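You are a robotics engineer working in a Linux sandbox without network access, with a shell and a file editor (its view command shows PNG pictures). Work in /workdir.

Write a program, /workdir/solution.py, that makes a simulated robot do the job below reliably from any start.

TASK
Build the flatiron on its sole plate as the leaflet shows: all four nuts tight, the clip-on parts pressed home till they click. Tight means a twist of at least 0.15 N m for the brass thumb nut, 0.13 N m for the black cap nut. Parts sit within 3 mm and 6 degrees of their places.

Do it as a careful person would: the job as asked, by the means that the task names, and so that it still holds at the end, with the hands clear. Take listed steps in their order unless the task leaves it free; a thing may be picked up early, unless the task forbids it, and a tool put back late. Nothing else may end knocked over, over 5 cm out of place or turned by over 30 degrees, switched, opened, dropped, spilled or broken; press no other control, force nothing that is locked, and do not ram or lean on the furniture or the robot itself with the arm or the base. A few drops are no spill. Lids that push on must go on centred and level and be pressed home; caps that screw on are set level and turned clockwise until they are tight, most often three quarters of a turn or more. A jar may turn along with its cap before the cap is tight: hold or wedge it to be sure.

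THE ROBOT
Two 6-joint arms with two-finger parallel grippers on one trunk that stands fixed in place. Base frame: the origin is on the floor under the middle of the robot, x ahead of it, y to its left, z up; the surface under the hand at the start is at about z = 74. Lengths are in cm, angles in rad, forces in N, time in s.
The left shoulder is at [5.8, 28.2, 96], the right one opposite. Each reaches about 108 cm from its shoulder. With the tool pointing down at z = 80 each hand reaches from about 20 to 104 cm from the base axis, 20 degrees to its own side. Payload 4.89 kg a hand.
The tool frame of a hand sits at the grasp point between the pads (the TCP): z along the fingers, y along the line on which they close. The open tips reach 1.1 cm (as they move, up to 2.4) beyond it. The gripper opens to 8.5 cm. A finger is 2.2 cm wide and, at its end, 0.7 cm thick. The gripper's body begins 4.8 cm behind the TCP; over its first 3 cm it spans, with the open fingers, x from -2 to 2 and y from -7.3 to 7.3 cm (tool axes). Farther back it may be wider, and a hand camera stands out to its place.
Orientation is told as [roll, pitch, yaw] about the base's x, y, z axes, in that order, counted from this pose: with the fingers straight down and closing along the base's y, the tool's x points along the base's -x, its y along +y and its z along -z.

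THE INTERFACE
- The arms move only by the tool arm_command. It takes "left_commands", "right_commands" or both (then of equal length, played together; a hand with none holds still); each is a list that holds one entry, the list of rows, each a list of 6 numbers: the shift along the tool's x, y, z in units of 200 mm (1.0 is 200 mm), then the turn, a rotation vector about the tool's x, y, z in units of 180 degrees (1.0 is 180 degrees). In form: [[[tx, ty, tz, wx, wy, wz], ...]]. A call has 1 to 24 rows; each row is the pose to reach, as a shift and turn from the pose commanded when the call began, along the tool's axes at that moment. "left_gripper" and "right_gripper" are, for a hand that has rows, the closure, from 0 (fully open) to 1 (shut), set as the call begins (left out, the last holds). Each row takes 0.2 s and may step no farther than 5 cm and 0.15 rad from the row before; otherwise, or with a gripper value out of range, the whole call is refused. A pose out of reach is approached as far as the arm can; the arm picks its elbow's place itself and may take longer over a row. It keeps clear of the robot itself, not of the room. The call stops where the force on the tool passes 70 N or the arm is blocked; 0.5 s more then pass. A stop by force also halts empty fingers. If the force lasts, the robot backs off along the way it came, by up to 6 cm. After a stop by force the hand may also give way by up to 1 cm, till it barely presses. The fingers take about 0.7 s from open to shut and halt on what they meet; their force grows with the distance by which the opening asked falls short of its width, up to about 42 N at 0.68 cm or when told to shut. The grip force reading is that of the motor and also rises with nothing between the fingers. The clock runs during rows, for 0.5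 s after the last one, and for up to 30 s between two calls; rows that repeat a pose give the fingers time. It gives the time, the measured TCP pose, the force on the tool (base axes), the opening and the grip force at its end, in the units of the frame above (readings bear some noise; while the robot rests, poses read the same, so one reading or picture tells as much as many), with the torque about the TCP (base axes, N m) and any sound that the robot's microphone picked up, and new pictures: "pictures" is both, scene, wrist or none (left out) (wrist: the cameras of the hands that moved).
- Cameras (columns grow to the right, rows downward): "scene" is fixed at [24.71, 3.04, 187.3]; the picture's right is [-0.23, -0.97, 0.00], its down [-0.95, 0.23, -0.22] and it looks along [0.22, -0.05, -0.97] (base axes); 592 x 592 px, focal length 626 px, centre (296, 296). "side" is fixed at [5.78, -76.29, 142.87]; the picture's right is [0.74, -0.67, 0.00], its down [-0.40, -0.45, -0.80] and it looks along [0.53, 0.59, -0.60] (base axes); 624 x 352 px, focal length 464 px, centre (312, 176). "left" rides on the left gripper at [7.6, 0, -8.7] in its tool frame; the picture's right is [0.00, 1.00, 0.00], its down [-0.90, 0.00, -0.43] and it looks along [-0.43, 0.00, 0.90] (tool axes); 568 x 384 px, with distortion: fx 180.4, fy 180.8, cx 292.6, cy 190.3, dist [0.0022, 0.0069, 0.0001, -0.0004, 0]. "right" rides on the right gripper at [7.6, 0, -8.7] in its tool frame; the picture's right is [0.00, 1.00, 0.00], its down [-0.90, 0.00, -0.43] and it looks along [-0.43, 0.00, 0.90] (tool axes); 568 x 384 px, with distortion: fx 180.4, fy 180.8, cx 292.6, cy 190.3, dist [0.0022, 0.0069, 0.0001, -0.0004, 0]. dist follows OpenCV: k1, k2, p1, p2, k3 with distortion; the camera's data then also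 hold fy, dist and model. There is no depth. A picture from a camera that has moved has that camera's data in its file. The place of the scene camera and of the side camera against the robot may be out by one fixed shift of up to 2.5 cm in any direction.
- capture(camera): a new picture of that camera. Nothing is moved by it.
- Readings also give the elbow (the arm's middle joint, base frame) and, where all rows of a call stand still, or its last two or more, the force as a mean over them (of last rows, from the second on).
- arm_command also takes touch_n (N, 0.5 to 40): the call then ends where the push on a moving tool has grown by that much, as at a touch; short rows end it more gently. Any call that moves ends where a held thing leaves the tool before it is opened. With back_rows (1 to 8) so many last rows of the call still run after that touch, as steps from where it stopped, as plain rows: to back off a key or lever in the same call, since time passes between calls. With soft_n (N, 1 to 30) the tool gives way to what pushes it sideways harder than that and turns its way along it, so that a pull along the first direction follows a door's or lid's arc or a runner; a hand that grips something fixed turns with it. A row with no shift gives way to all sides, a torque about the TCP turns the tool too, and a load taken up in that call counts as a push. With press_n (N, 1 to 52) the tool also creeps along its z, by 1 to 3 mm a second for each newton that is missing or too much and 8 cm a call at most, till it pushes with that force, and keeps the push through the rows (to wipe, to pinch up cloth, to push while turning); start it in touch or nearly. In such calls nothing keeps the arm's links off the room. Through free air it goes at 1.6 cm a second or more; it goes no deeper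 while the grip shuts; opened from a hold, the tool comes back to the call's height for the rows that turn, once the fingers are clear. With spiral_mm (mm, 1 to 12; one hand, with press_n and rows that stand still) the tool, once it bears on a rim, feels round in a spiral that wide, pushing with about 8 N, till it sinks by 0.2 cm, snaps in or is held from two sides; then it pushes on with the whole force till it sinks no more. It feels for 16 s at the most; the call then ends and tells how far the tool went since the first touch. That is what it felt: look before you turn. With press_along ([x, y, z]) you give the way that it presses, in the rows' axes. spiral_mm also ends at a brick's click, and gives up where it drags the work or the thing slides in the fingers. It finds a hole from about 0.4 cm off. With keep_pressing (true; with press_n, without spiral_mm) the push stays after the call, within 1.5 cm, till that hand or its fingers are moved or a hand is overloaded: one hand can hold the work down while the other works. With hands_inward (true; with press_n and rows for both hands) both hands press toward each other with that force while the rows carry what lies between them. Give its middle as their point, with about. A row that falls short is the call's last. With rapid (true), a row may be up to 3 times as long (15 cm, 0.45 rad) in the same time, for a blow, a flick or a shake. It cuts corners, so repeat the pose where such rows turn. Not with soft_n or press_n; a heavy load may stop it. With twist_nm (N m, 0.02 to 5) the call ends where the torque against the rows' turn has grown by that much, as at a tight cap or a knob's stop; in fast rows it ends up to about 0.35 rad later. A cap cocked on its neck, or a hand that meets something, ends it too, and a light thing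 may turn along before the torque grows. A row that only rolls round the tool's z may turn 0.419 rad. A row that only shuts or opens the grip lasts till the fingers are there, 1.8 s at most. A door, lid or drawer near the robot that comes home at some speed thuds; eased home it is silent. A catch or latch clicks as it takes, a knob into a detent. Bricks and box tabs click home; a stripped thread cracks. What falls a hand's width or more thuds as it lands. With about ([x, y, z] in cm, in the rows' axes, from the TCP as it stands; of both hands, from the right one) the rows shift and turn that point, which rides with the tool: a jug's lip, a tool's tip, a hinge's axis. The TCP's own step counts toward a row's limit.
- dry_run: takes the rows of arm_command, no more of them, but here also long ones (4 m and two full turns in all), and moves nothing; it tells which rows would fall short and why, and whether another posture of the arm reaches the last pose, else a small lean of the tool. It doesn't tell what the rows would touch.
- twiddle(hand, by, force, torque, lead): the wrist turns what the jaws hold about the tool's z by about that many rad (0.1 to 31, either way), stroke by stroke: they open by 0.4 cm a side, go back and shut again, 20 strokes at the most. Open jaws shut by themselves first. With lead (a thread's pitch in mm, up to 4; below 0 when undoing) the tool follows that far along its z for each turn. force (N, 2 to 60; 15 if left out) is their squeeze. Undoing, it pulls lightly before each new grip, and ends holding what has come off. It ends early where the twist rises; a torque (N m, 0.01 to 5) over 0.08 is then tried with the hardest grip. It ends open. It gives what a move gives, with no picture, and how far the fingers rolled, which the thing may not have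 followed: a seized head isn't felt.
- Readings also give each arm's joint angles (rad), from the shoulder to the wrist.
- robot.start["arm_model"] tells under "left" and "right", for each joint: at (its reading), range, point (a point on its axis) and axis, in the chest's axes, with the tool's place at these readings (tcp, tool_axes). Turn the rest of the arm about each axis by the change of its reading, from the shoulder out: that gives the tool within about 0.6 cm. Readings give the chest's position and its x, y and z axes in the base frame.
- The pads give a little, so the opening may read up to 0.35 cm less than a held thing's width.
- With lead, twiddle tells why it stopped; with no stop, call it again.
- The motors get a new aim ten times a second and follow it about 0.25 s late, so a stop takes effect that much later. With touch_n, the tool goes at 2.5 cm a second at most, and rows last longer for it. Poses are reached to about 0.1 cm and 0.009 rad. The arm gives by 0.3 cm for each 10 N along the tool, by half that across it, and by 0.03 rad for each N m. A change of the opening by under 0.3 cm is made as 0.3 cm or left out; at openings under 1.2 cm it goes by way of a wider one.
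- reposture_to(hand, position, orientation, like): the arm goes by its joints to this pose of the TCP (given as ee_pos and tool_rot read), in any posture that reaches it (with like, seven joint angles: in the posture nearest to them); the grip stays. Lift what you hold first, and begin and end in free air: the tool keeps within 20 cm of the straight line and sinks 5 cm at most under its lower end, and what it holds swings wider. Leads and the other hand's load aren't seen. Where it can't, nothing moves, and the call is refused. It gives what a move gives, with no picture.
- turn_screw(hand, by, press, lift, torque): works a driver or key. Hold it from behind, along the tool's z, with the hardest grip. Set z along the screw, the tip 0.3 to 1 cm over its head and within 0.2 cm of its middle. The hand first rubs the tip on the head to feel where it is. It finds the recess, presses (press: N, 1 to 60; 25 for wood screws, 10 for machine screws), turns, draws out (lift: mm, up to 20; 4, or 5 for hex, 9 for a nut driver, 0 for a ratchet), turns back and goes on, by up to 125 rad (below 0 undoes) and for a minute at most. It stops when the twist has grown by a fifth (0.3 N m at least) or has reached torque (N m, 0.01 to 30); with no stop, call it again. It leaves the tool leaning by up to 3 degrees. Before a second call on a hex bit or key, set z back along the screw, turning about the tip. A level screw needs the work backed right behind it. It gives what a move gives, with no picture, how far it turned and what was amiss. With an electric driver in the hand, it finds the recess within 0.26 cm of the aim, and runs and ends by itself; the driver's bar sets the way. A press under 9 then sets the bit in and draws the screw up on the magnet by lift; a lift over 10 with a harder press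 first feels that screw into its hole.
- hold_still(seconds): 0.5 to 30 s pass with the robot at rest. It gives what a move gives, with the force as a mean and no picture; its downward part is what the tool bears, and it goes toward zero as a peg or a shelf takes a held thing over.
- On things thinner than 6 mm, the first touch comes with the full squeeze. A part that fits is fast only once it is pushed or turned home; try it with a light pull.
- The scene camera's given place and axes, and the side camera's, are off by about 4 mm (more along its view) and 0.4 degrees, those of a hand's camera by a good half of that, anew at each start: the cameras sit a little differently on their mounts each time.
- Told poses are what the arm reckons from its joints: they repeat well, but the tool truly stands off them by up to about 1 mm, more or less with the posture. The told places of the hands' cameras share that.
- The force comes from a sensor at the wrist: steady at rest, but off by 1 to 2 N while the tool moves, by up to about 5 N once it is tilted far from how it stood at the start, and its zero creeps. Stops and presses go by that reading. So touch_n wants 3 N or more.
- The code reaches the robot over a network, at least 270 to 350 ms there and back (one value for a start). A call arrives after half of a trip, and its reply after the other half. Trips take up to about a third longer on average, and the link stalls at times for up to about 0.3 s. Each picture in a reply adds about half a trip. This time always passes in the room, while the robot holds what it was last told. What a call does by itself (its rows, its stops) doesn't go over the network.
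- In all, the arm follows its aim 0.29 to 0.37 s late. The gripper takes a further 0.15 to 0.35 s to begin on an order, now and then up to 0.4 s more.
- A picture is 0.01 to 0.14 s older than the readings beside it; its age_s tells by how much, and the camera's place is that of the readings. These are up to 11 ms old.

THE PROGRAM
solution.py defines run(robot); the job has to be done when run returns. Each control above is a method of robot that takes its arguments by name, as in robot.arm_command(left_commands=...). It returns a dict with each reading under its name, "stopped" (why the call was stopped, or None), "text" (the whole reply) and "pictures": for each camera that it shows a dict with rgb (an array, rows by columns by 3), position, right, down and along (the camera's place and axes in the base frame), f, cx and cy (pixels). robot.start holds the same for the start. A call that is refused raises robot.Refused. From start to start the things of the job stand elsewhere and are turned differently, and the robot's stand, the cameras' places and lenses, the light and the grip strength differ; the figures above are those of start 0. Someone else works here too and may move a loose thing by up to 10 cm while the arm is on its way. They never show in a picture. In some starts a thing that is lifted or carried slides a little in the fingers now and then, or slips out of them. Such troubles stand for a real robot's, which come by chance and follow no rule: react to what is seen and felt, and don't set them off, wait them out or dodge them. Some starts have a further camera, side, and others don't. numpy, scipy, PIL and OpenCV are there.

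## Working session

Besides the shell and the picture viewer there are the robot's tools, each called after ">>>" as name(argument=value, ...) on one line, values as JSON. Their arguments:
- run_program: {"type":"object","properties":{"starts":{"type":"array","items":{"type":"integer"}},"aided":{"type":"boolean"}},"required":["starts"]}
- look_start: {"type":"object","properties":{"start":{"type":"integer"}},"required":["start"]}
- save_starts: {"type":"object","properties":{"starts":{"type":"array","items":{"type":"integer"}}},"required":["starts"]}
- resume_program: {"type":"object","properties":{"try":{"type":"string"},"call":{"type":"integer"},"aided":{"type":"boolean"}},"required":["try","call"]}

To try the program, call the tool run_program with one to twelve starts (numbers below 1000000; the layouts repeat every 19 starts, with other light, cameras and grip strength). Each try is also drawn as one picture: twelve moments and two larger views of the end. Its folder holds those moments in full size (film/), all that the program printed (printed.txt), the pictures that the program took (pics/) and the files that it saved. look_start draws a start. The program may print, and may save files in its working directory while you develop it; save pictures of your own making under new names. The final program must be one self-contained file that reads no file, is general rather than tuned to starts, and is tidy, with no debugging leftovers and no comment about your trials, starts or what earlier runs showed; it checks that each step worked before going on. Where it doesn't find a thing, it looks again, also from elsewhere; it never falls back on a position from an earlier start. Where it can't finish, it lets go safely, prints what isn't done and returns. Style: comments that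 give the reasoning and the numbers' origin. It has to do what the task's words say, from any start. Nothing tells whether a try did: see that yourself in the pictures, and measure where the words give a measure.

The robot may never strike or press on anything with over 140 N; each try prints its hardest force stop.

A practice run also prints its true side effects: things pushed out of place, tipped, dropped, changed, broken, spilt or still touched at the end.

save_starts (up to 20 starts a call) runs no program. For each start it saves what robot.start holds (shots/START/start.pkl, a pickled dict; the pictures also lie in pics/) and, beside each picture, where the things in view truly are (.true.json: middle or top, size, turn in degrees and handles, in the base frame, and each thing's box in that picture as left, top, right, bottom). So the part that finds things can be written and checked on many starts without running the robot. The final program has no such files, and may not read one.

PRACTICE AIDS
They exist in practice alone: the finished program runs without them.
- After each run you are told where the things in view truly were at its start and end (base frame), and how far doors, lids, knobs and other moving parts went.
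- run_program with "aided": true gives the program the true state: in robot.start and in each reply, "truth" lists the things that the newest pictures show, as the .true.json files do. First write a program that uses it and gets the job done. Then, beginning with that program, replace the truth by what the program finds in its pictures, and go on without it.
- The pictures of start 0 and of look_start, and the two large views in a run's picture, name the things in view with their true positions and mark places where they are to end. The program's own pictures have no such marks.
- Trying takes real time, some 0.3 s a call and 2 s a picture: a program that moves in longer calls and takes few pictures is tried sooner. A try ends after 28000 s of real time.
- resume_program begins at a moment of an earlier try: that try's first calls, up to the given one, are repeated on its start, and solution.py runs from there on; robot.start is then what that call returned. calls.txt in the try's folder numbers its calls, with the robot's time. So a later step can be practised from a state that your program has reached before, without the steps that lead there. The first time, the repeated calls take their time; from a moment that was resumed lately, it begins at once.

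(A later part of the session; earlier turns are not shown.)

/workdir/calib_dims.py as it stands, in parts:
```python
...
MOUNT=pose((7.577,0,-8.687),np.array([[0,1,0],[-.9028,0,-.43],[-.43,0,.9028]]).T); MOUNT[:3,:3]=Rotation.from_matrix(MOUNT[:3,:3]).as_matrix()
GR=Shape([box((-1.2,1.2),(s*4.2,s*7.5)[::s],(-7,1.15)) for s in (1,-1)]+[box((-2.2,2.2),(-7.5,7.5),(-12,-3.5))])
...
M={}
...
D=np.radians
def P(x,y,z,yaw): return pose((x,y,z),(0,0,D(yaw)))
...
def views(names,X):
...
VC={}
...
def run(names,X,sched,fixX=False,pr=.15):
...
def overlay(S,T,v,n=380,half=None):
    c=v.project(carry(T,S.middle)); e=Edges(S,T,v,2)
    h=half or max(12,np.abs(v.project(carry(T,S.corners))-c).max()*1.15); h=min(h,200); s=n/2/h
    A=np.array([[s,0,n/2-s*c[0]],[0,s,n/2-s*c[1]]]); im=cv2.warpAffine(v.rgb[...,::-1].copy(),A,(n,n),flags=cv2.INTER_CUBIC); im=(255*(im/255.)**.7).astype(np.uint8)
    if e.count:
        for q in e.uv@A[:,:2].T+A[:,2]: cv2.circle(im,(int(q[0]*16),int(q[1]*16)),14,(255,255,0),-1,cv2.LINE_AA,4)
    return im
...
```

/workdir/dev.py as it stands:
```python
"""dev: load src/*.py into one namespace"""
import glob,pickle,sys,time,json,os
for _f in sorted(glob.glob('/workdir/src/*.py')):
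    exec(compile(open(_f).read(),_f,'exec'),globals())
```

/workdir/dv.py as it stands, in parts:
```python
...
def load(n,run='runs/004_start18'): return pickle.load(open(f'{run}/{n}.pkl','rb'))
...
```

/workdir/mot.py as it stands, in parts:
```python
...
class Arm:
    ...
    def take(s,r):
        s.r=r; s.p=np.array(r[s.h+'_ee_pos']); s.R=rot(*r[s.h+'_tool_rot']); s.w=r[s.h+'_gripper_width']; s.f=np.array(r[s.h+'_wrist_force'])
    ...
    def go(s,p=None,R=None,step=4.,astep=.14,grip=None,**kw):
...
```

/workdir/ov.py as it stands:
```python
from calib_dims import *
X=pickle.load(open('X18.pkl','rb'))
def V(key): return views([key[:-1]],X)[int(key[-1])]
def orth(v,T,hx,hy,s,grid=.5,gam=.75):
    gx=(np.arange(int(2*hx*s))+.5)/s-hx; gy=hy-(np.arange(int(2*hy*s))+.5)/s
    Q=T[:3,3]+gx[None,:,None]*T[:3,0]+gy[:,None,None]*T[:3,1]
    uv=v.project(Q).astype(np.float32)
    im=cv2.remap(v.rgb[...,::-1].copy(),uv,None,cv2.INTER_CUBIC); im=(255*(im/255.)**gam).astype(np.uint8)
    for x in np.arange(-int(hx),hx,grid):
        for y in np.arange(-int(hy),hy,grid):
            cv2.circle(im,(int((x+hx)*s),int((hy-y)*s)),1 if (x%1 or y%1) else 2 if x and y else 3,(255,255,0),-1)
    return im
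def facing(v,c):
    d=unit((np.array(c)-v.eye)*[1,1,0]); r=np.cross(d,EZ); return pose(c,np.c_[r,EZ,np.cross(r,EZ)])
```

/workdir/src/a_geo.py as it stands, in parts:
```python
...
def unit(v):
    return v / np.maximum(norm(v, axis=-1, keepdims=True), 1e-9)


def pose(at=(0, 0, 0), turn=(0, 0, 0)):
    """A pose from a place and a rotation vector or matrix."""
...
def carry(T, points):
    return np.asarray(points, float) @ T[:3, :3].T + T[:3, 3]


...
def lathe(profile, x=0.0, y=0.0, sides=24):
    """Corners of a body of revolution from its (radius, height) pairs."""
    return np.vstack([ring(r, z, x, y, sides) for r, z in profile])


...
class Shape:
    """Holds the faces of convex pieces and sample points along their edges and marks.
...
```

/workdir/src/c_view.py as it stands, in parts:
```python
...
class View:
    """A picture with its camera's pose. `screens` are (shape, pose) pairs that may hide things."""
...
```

View /workdir/v/a.png

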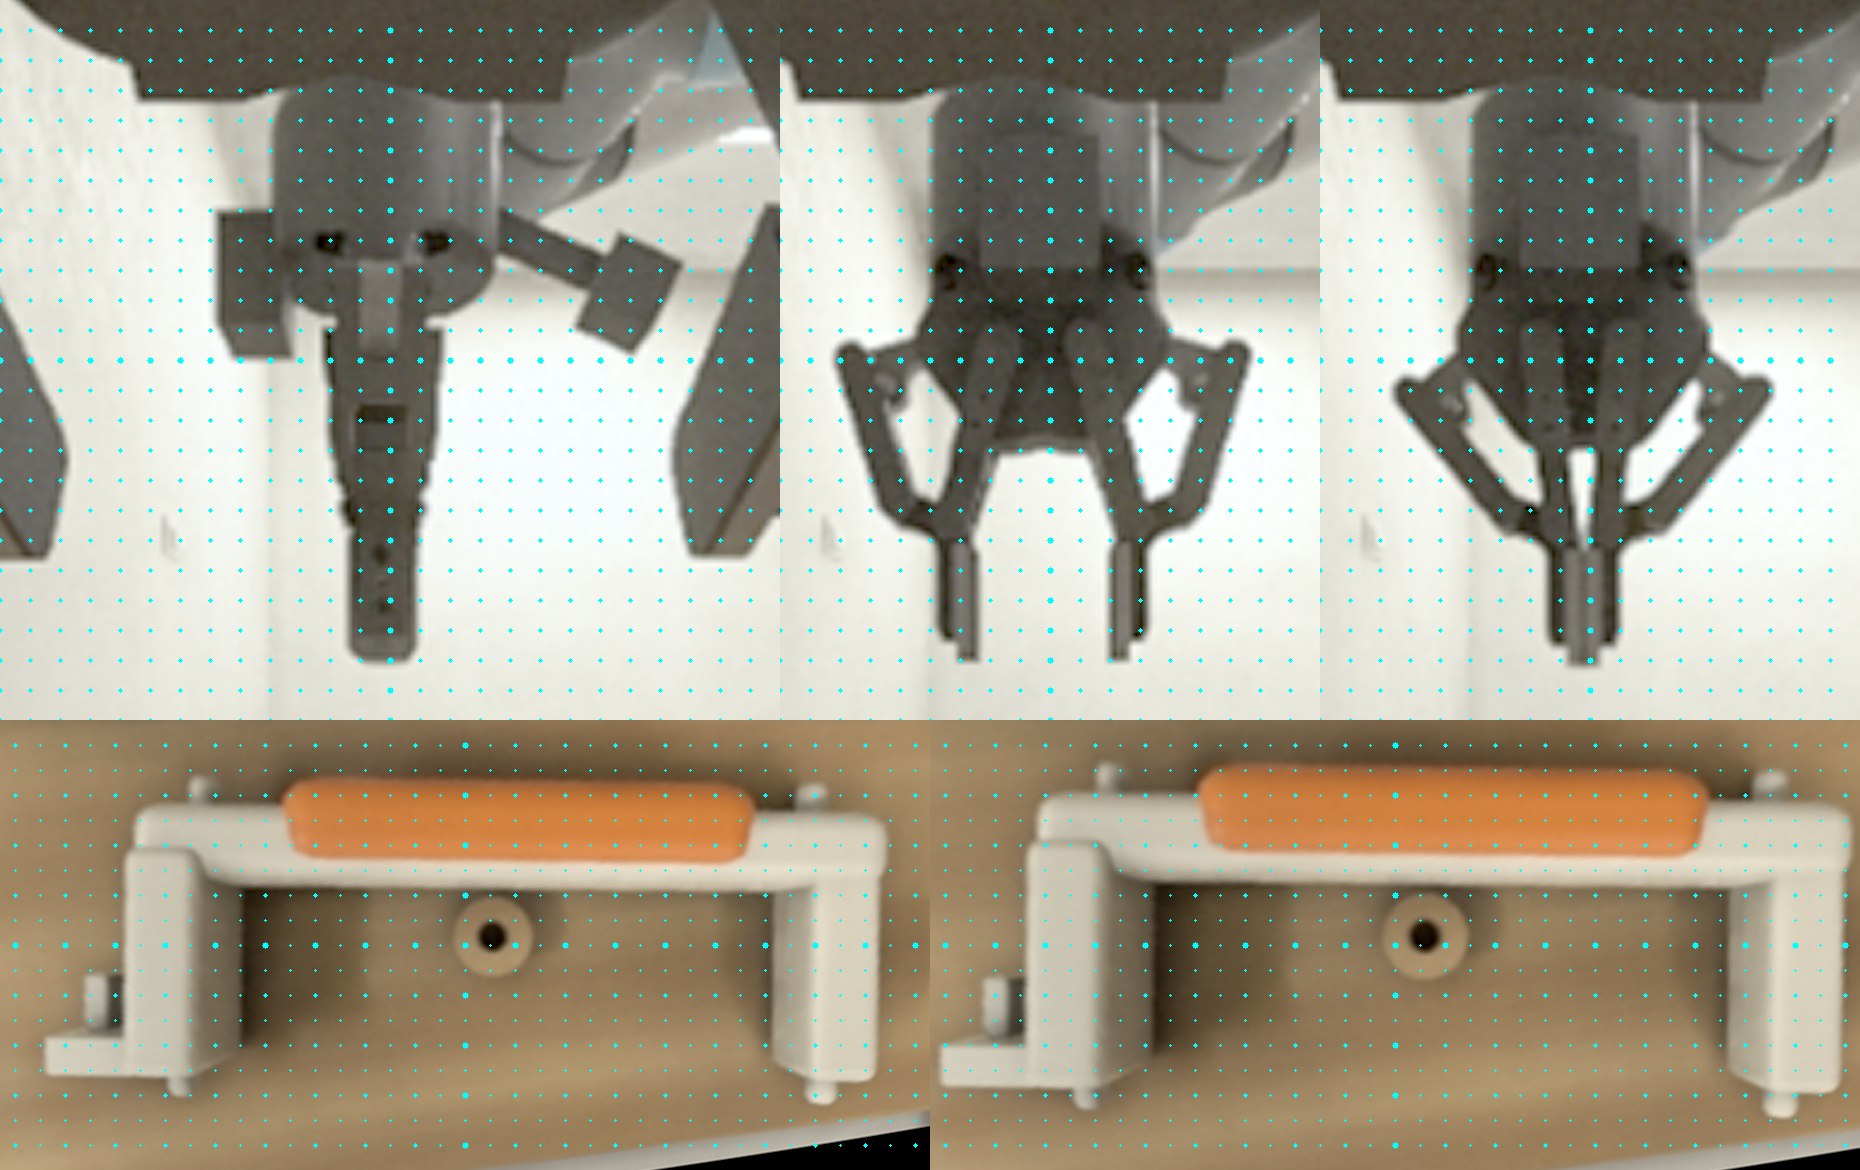

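```bash
cd /workdir; cat > calib3.py <<'E'
from calib2 import *
import calib_dims as cd
M['studs']['T']=P(62.645,-8.233,75.666,-88.764)@pose((-0.55,0,0))
M['studs']['d'].update(h=5.3,h1=2.45)
M['term']['T']=P(52.8,-12.1,75.42,4+45); 
best=None
M['heel']['T']=P(70.1,-23.5,75.57,31)
hd=dict(x0=-7.7,x1=7.6,w=1.15,z0=4.2,z1=5.65,g0=-4.7,g1=4.9,gw=1.3,gz0=4.5,gz1=6.2,r0=-7.7,r1=-6.3,rw=1.4,rz=4.7,f0=6.1,f1=7.5,fw=1.1,t0=-9.35,tw=1.2,tz=.75,pr=-6.6,pf=6.6,pz=6.3,p=.27,kx=-8.55,kt=.22,kw=.75,kz=2.,bz=-.5,b=.27)
def hf(d):
    w=d['w']
    return [box((d['x0'],d['x1']),(-w,w),(d['z0'],d['z1']),.22),box((d['g0'],d['g1']),(-d['gw'],d['gw']),(d['gz0'],d['gz1']),.3),box((d['r0'],d['r1']),(-d['rw'],d['rw']),(0,d['rz']),.15),box((d['f0'],d['f1']),(-d['fw'],d['fw']),(0,5),.15),
     box((d['t0'],-7.5),(-d['tw'],d['tw']),(0,d['tz'])),box((d['kx']-d['kt'],d['kx']+d['kt']),(-d['kw'],d['kw']),(.5,d['kz']))]+[lathe([(d['p'],5),(d['p'],d['pz'])],d[k],sides=12) for k in('pr','pf')]+[lathe([(d['b'],.5),(d['b'],d['bz'])],x,sides=12) for x in(-7,6.8)],[]
M['handle'].update(f=hf,d=dict(hd),T=P(49.5,-36.7-.9,75.6,-90))
ims=[]
def sh(n,X,idx): ims.append(np.hstack([overlay(Shape(*M[n]['f'](M[n]['d']),creases=M[n].get('cr',True)),M[n]['T'],cd.views(M[n]['views'],X)[i],n=470) for i in idx]))
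sch=[(8,5,0)]*4+[(5,3,0)]*2+[(4,2,1)]*4+[(3,1.2,1)]*5
run(['studs','thermo','cord','handle','heel'],X,sch,True)
sh('studs',X,[2,4,7,9])
M['handle']['views']=['handR','handF','handM','cord','deck']; sh('handle',X,[1,4,7,14])
# lying handle
ld=dv.load; dv.load=lambda k: ld('hl'+str(int(k[-1])+5*(k[1]=='B')),'runs/006_start2')
for k in [f'h{c}{i}' for c in 'AB' for i in range(5)]:
    p=dv.load(k); tool=pose(p['tcp'],p['R']); VC[k]=View(p,tool@MOUNT,[(GR,tool)]); VC[k].tool=tool
a=D(98.5); H=pose((39.5,-36.1,76.27),np.c_[[np.cos(a),np.sin(a),0],EZ,[np.sin(a),-np.cos(a),0]])@pose((.9,0,-2.9))
M['hl']=dict(f=hf,d=dict(M['handle']['d']),T=H,views=['hA','hB'],free=AL,cr=False)
M['deck'].update(T=P(48.8,-41.66,76.45,-90),views=['hA','hB'])
X2=run(['hl','deck'],MOUNT,sch)
sh('hl',X2,[1,3,4,8])
cv2.imwrite('v/a.png',np.vstack(ims))
E
python3 calib3.py
```

```text
X [ 7.532  0.117 -8.767] [ 0.116  0.02  -0.139]
studs 0.44 [62.58  -7.73  75.538] [  0.      0.    -89.434] s=4.404 r=0.231 h=5.350 r1=0.363 h1=2.463
thermo 0.30 [ 41.827 -22.544  74.895] [72.056 48.181 56.096] a=1.266 b=0.839 h=1.352 r=0.274 h1=3.775
cord 0.23 [ 46.669 -28.551  75.731] [-131.953    5.699  118.639] r=0.804 h=1.287 r1=0.495 h1=3.600 r0=0.322
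handle 0.29 [ 49.481 -37.597  75.702] [  0.      0.    -89.967] x0=-7.696 x1=7.546 w=1.184 z0=4.080 z1=5.371 g0=-4.707 g1=4.873 gw=1.324 gz0=4.257 gz1=5.889 r0=-7.705 r1=-6.238 rw=1.387 rz=4.546 f0=6.074 f1=7.469 fw=0.981 t0=-9.320 tw=1.196 tz=0.727 pr=-6.620 pf=6.491 pz=6.124 p=0.285 kx=-8.588 kt=0.239 kw=0.674 kz=1.961 bz=-0.523 b=0.365
heel 0.33 [ 70.073 -23.434  75.559] [ 0.     0.    26.596] a=2.697 b=1.794 c=0.533
X [ 7.503 -0.116 -8.704] [ 0.38  -0.399  0.306]
hl 0.23 [ 36.679 -35.727  76.305] [65.094 75.323 75.245] x0=-7.664 x1=7.577 w=1.120 z0=4.007 z1=5.467 g0=-4.639 g1=4.873 gw=1.249 gz0=4.272 gz1=6.008 r0=-7.701 r1=-6.203 rw=1.361 rz=4.552 f0=6.106 f1=7.515 fw=0.950 t0=-9.286 tw=1.171 tz=0.754 pr=-6.607 pf=6.514 pz=6.165 p=0.301 kx=-8.563 kt=0.247 kw=0.638 kz=1.961 bz=-0.596 b=0.298
deck 0.17 [ 48.866 -41.733  76.527] [  0.     -0.    -89.974] rear=-8.031 bend=-0.133 tip=9.419 half=3.024 pw=1.971 co=0.527 no=0.220 r=0.291 s=4.400 r0=0.440 a=-6.997 b=6.803 r2=0.299 t=0.717
```

View /workdir/v/a.png

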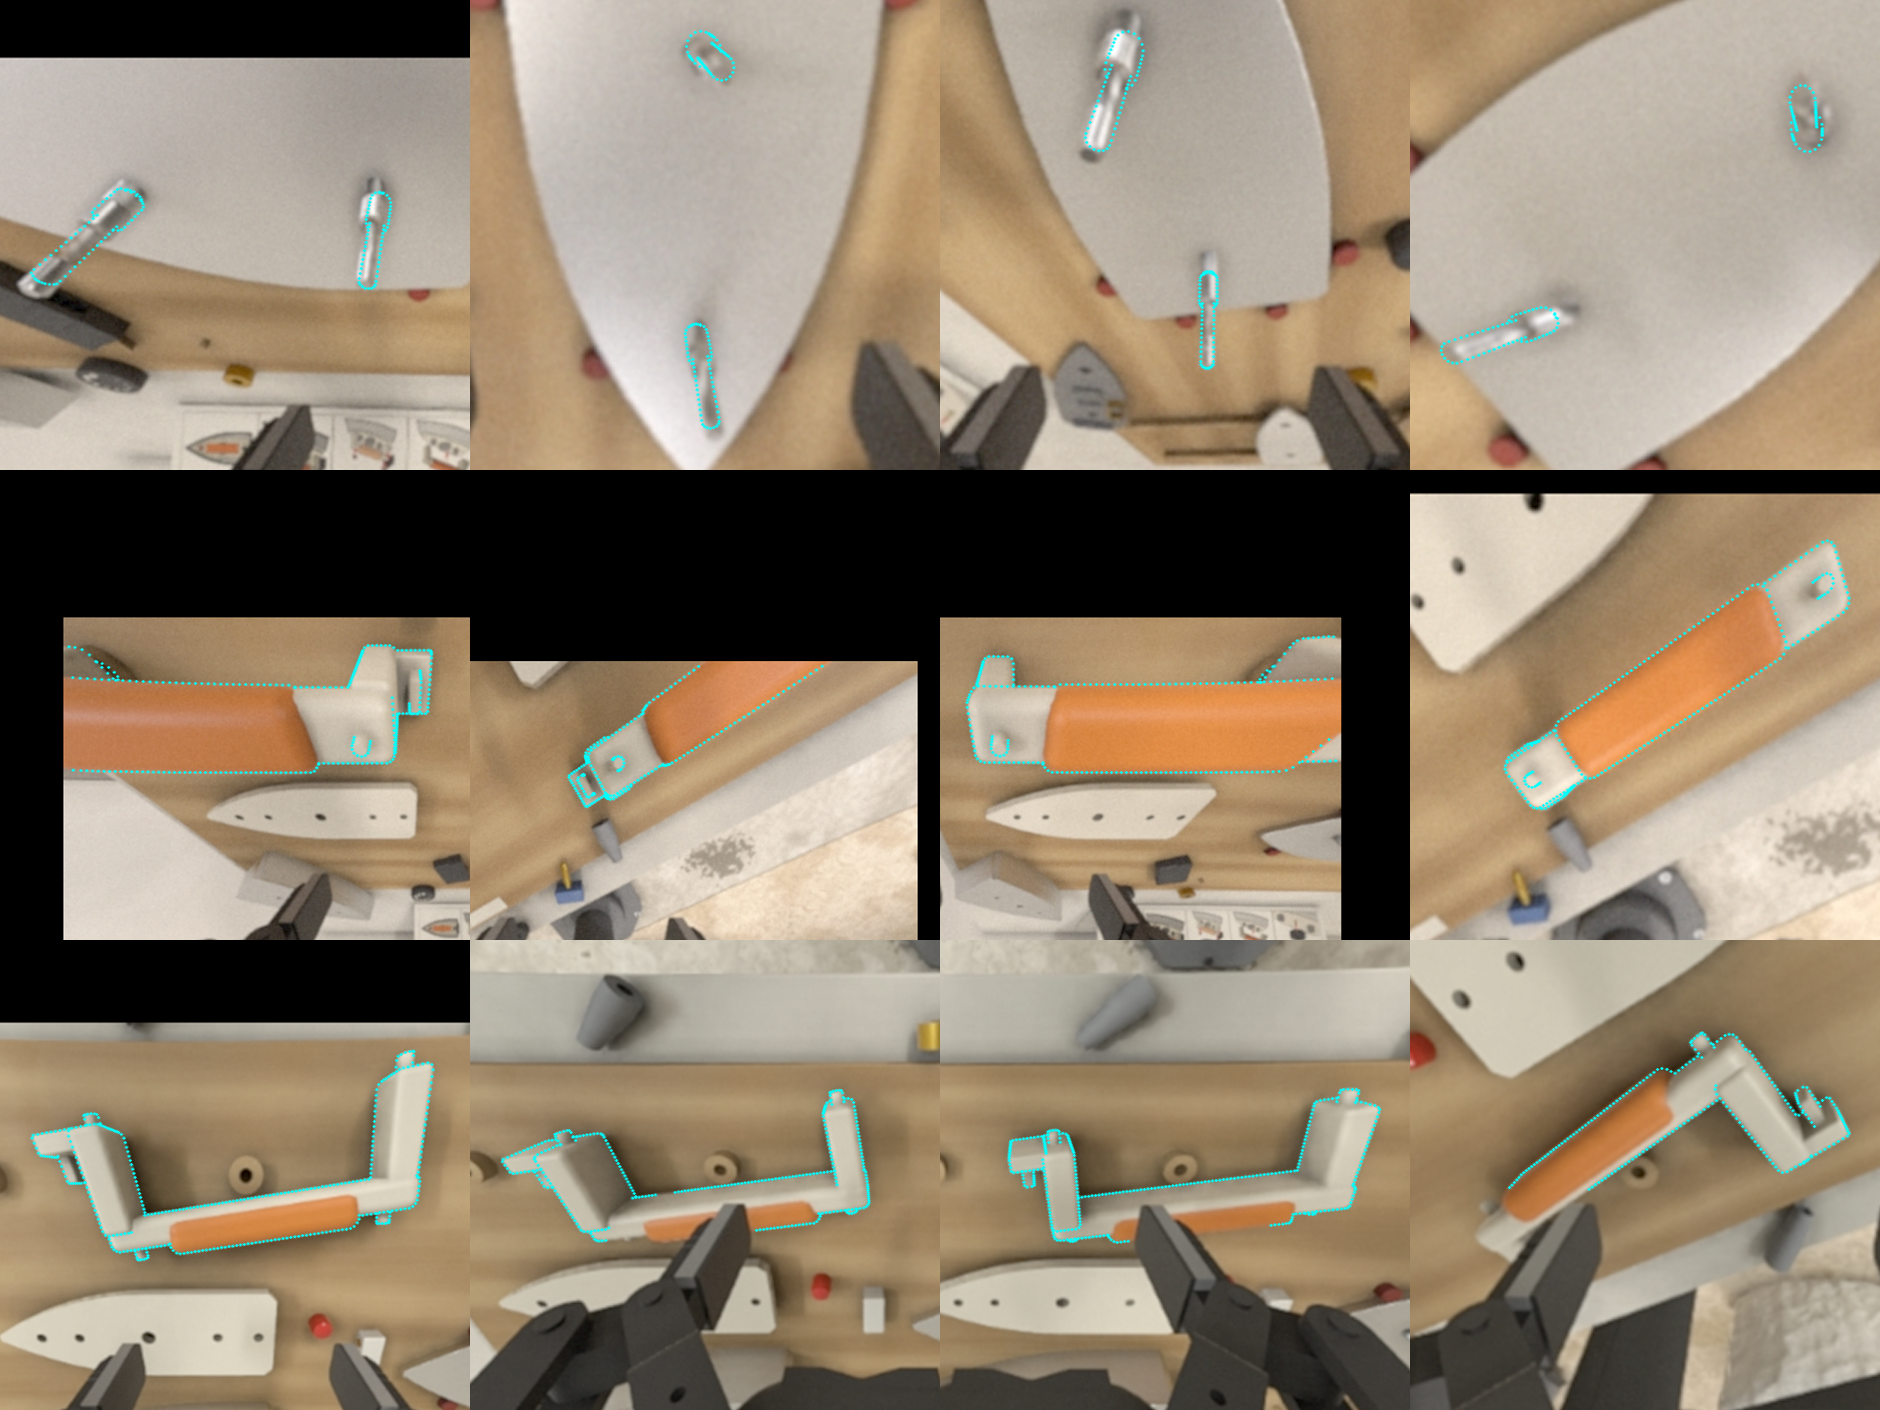

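```bash
cd /workdir; python3 - <<'E'
from ov import *
S=P(62.645,-8.233,75.666,-88.764)@pose((-.55,0,0))
rows=[]
for x,ks in ((-4.4,['soleR0','soleR1','soleR2','soleR3','soleF1','soleF2','soleF3','cap2']),(4.4,['soleF0','soleF1','soleF2','soleF3','soleR2','soleR3','term1','fuse2'])):
    ims=[]
    for k in ks:
        v=V(k); c=carry(S,[x,0,3]); ims.append(orth(v,facing(v,c),1,3.5,110)); d=unit(c-v.eye); print(x,k,np.degrees(np.arcsin(-d[2])).round(),(S[:3,:3].T@facing(v,c)[:3,0]).round(2))
    rows.append(np.hstack(ims))
cv2.imwrite('v/a.png',np.vstack(rows))
E
```

```text
-4.4 soleR0 77.0 [-0.91  0.42  0.  ]
-4.4 soleR1 67.0 [0.76 0.66 0.  ]
-4.4 soleR2 56.0 [ 0.96 -0.28  0.  ]
-4.4 soleR3 57.0 [ 0.22 -0.98  0.  ]
-4.4 soleF1 41.0 [0.58 0.82 0.  ]
-4.4 soleF2 35.0 [0.24 0.97 0.  ]
-4.4 soleF3 40.0 [-0.16  0.99  0.  ]
-4.4 cap2 33.0 [0.96 0.27 0.  ]
4.4 soleF0 60.0 [ 0.29 -0.96  0.  ]
4.4 soleF1 56.0 [ 0.99 -0.15  0.  ]
4.4 soleF2 63.0 [0.69 0.72 0.  ]
4.4 soleF3 76.0 [-0.74  0.67  0.  ]
4.4 soleR2 35.0 [ 0.46 -0.89  0.  ]
4.4 soleR3 30.0 [ 0.09 -1.    0.  ]
4.4 term1 23.0 [ 1.   -0.03  0.  ]
4.4 fuse2 20.0 [ 0.92 -0.4   0.  ]
```

View /workdir/v/a.png

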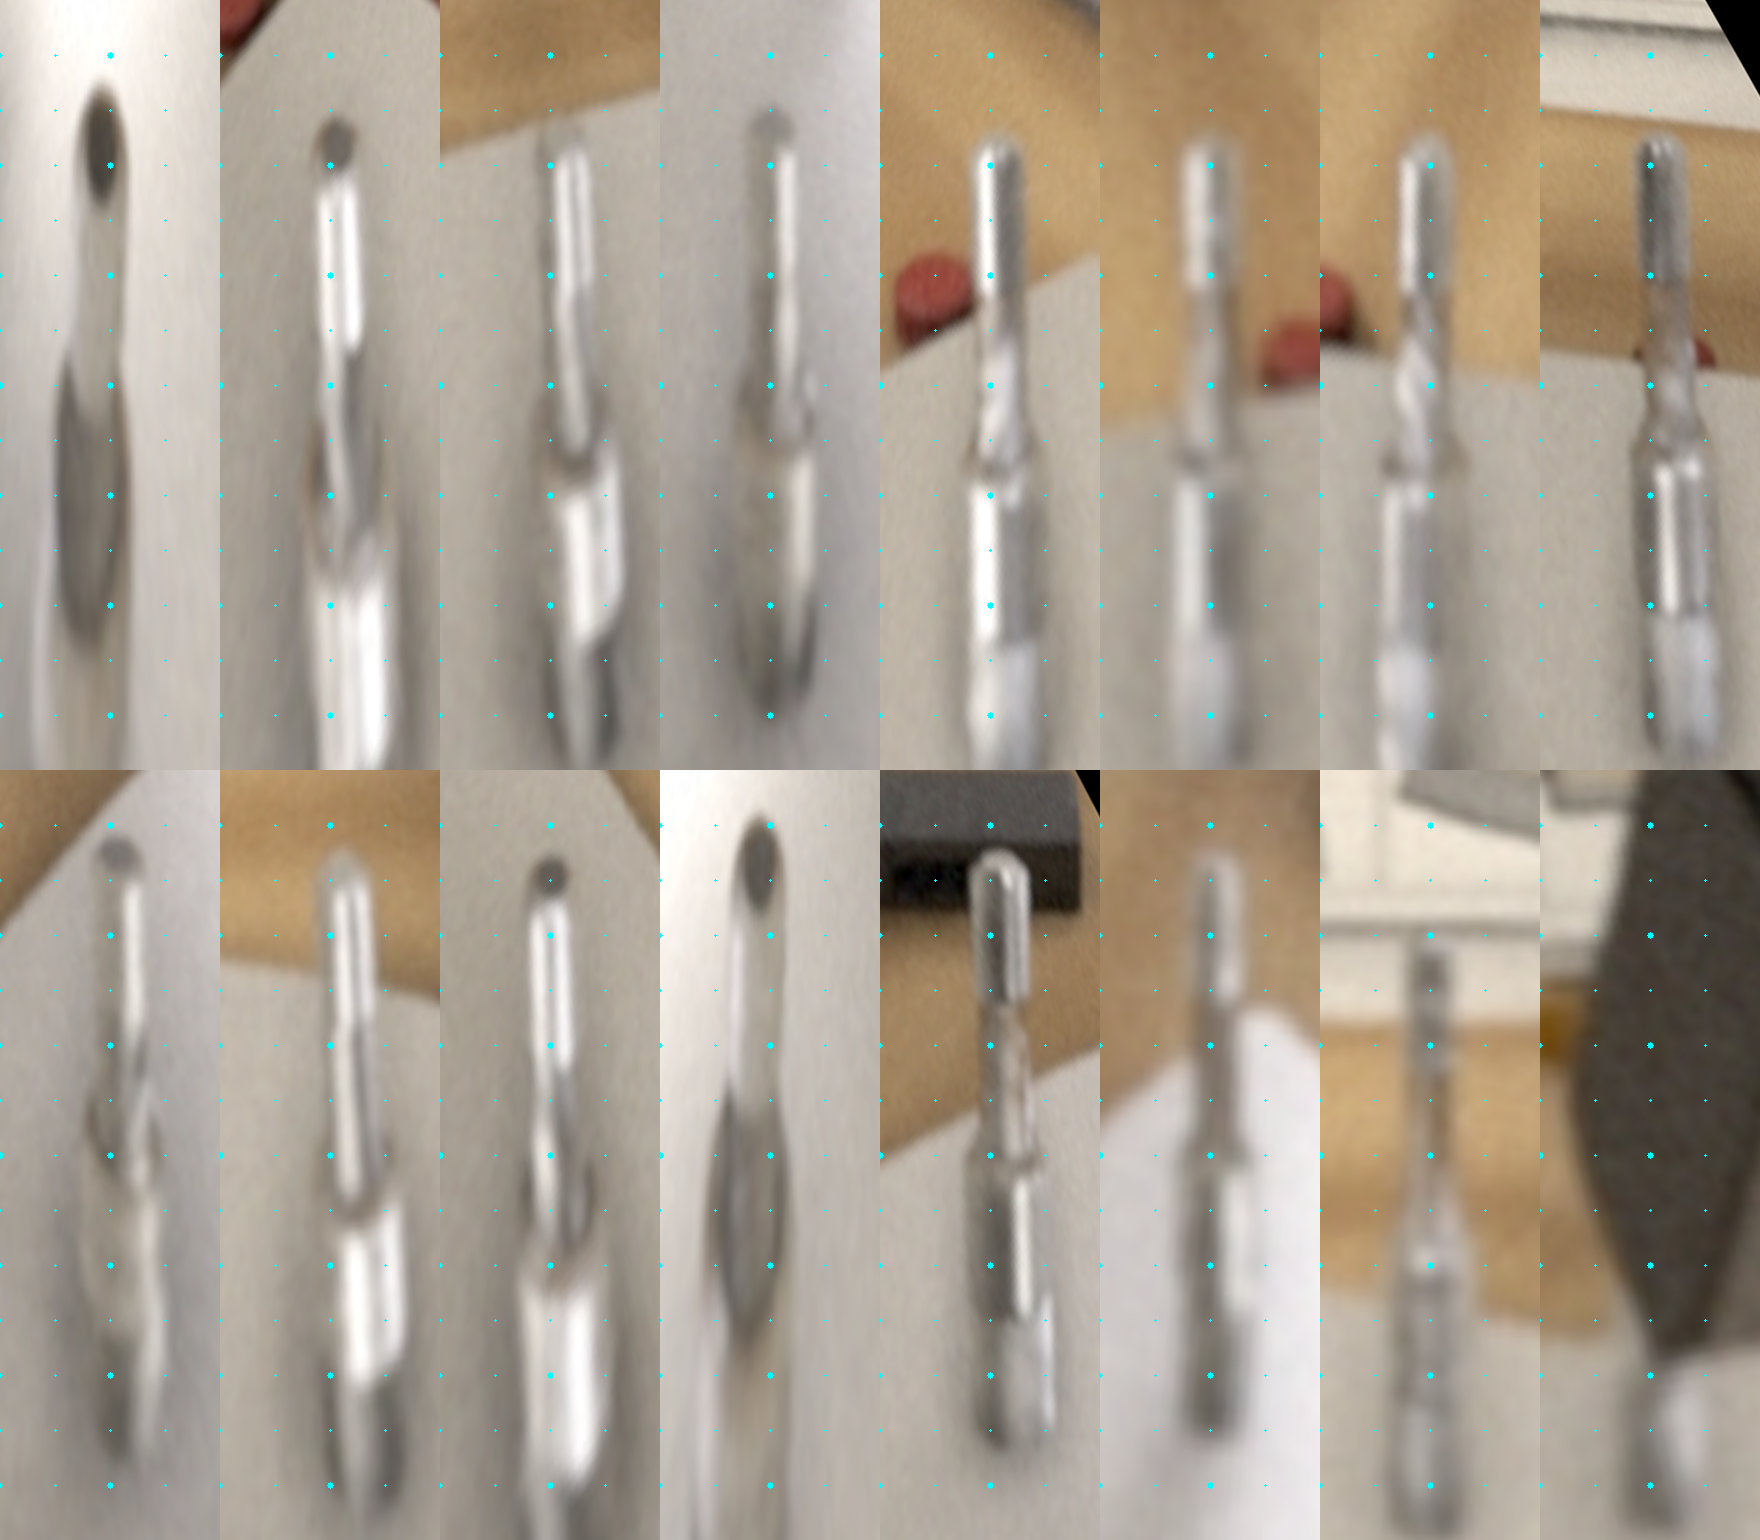

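```bash
cd /workdir
cat > solution.py <<'E'
import sys; sys.path.insert(0,'/workdir')
from mot import *
def both(robot,L,A,pl,pr,**kw):
    n=int(np.ceil(max(np.linalg.norm(pl-L.cp),np.linalg.norm(pr-A.cp))/10))+1
    s=(1-np.cos(np.arange(1,n+1)/n*np.pi))/2*.5+.5*np.arange(1,n+1)/n
    rl=L.rows([(L.cp+(pl-L.cp)*k,L.cR) for k in s]); rr=A.rows([(A.cp+(pr-A.cp)*k,A.cR) for k in s])
    r=robot.arm_command(left_commands=[rl+rl[-1:]],right_commands=[rr+rr[-1:]],rapid=True,**kw)
    L.cp=np.array(pl,float);A.cp=np.array(pr,float);L.take(r);A.take(r)
    if r['stopped']: print(r['stopped'])
    return r
def run(robot):
    t0=time.time()
    L=Arm(robot,'left'); A=Arm(robot,'right')
    f=[t['centre'] for t in robot.start['truth'] if t['name']=='thermal fuse'][0]
    out=[]; PK=np.array([30,72,108.]),np.array([30,-72,108.])
    r=both(robot,L,A,*PK,pictures='scene'); out.append(r); truth=r['truth']; sc=r['pictures']['scene']
    for x,y in ((0,36),(22,36),(22,14),(0,14)):
        r=both(robot,L,A,np.array([f[0]+x+3,f[1]-2+y,94]),np.array([f[0]+x+3,f[1]-2-y,94]),pictures='wrist'); out.append(r)
        truth=truth+[t for t in r['truth'] if all(t['centre']!=u['centre'] for u in truth)]
    pickle.dump(out,open('survey.pkl','wb'))
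    def bp(p,u,v,z):
        d=p['along']+p['right']*(u+.5-p['cx'])/p['f']+p['down']*(v+.5-p['cy'])/p['f']
        return p['position']+d*(z-p['position'][2])/d[2]
    best=(0,None)
    for r in out[1:]:
        for p in r['pictures'].values():
            im=cv2.GaussianBlur(p['rgb'].astype(np.float32),(0,0),1.2); s=im[...,0]-2*im[...,1]+.7*im[...,2]
            s[230:]=0; s[(im[...,1]-im[...,2])>.25*(im[...,0]-im[...,1])]=0
            v,u=np.unravel_index(s.argmax(),s.shape); c=bp(p,u,v,75.7)
            if s.max()>best[0] and c[0]<f[0]+35: best=(s.max(),c)
    truth.append(dict(name='lamp',centre=list(best[1]),foot_top_z=[74.9,76.3],size=[1.3]*3))
    obst=[(np.array(t['centre'][:2]),max(t['size'])/2,t['foot_top_z'][1]) for t in truth]+[(np.array([f[0]+12.1,f[1]-2.2]),5,81)]
    close=[]
    for a,sg in ((L,1),(A,-1)):
        if sg==1: both(robot,L,A,L.cp,PK[1])
        else: both(robot,L,A,PK[0],np.array([f[0]+10,f[1]-20,95]))
        for t in sorted(truth,key=lambda t:-sg*t['centre'][1]):
            c=np.array(t['centre'])
            if (c[1]>f[1]-2)!=(sg==1) or t['name'] in('insulating plate',): continue
            big=max(t['size'])>10; k=1.3 if big else 1
            P=[np.array([c[0]+7.6+x*k,c[1]+y*k]) for x,y in((-7,0),(0,7.5),(0,-7.5))]
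            z=max([t['foot_top_z'][1]+(9 if big else 3)]+[top+2 for o,rad,top in obst for p in P+[(P[1]+P[2])/2] if np.linalg.norm(o-p)<rad+6.5])
            a.go([a.cp[0],a.cp[1],max(a.cp[2],85,z)]) if a.cp[2]<84.9 else None
            a.go([*P[0],max(z,85)]); vs=[]
            for p in P:
                a.go([*p,z],step=3); r=a.go(pictures='wrist'); vs.append(r)
                if r['stopped']: print(r['stopped'])
            close.append((t,a.h,vs))
        a.go([a.cp[0],a.cp[1],95])
    pickle.dump((truth,close),open('close.pkl','wb')); print(time.strftime('%X',time.gmtime(t0)),time.time()-t0)
E
```

```text
(no output)
```

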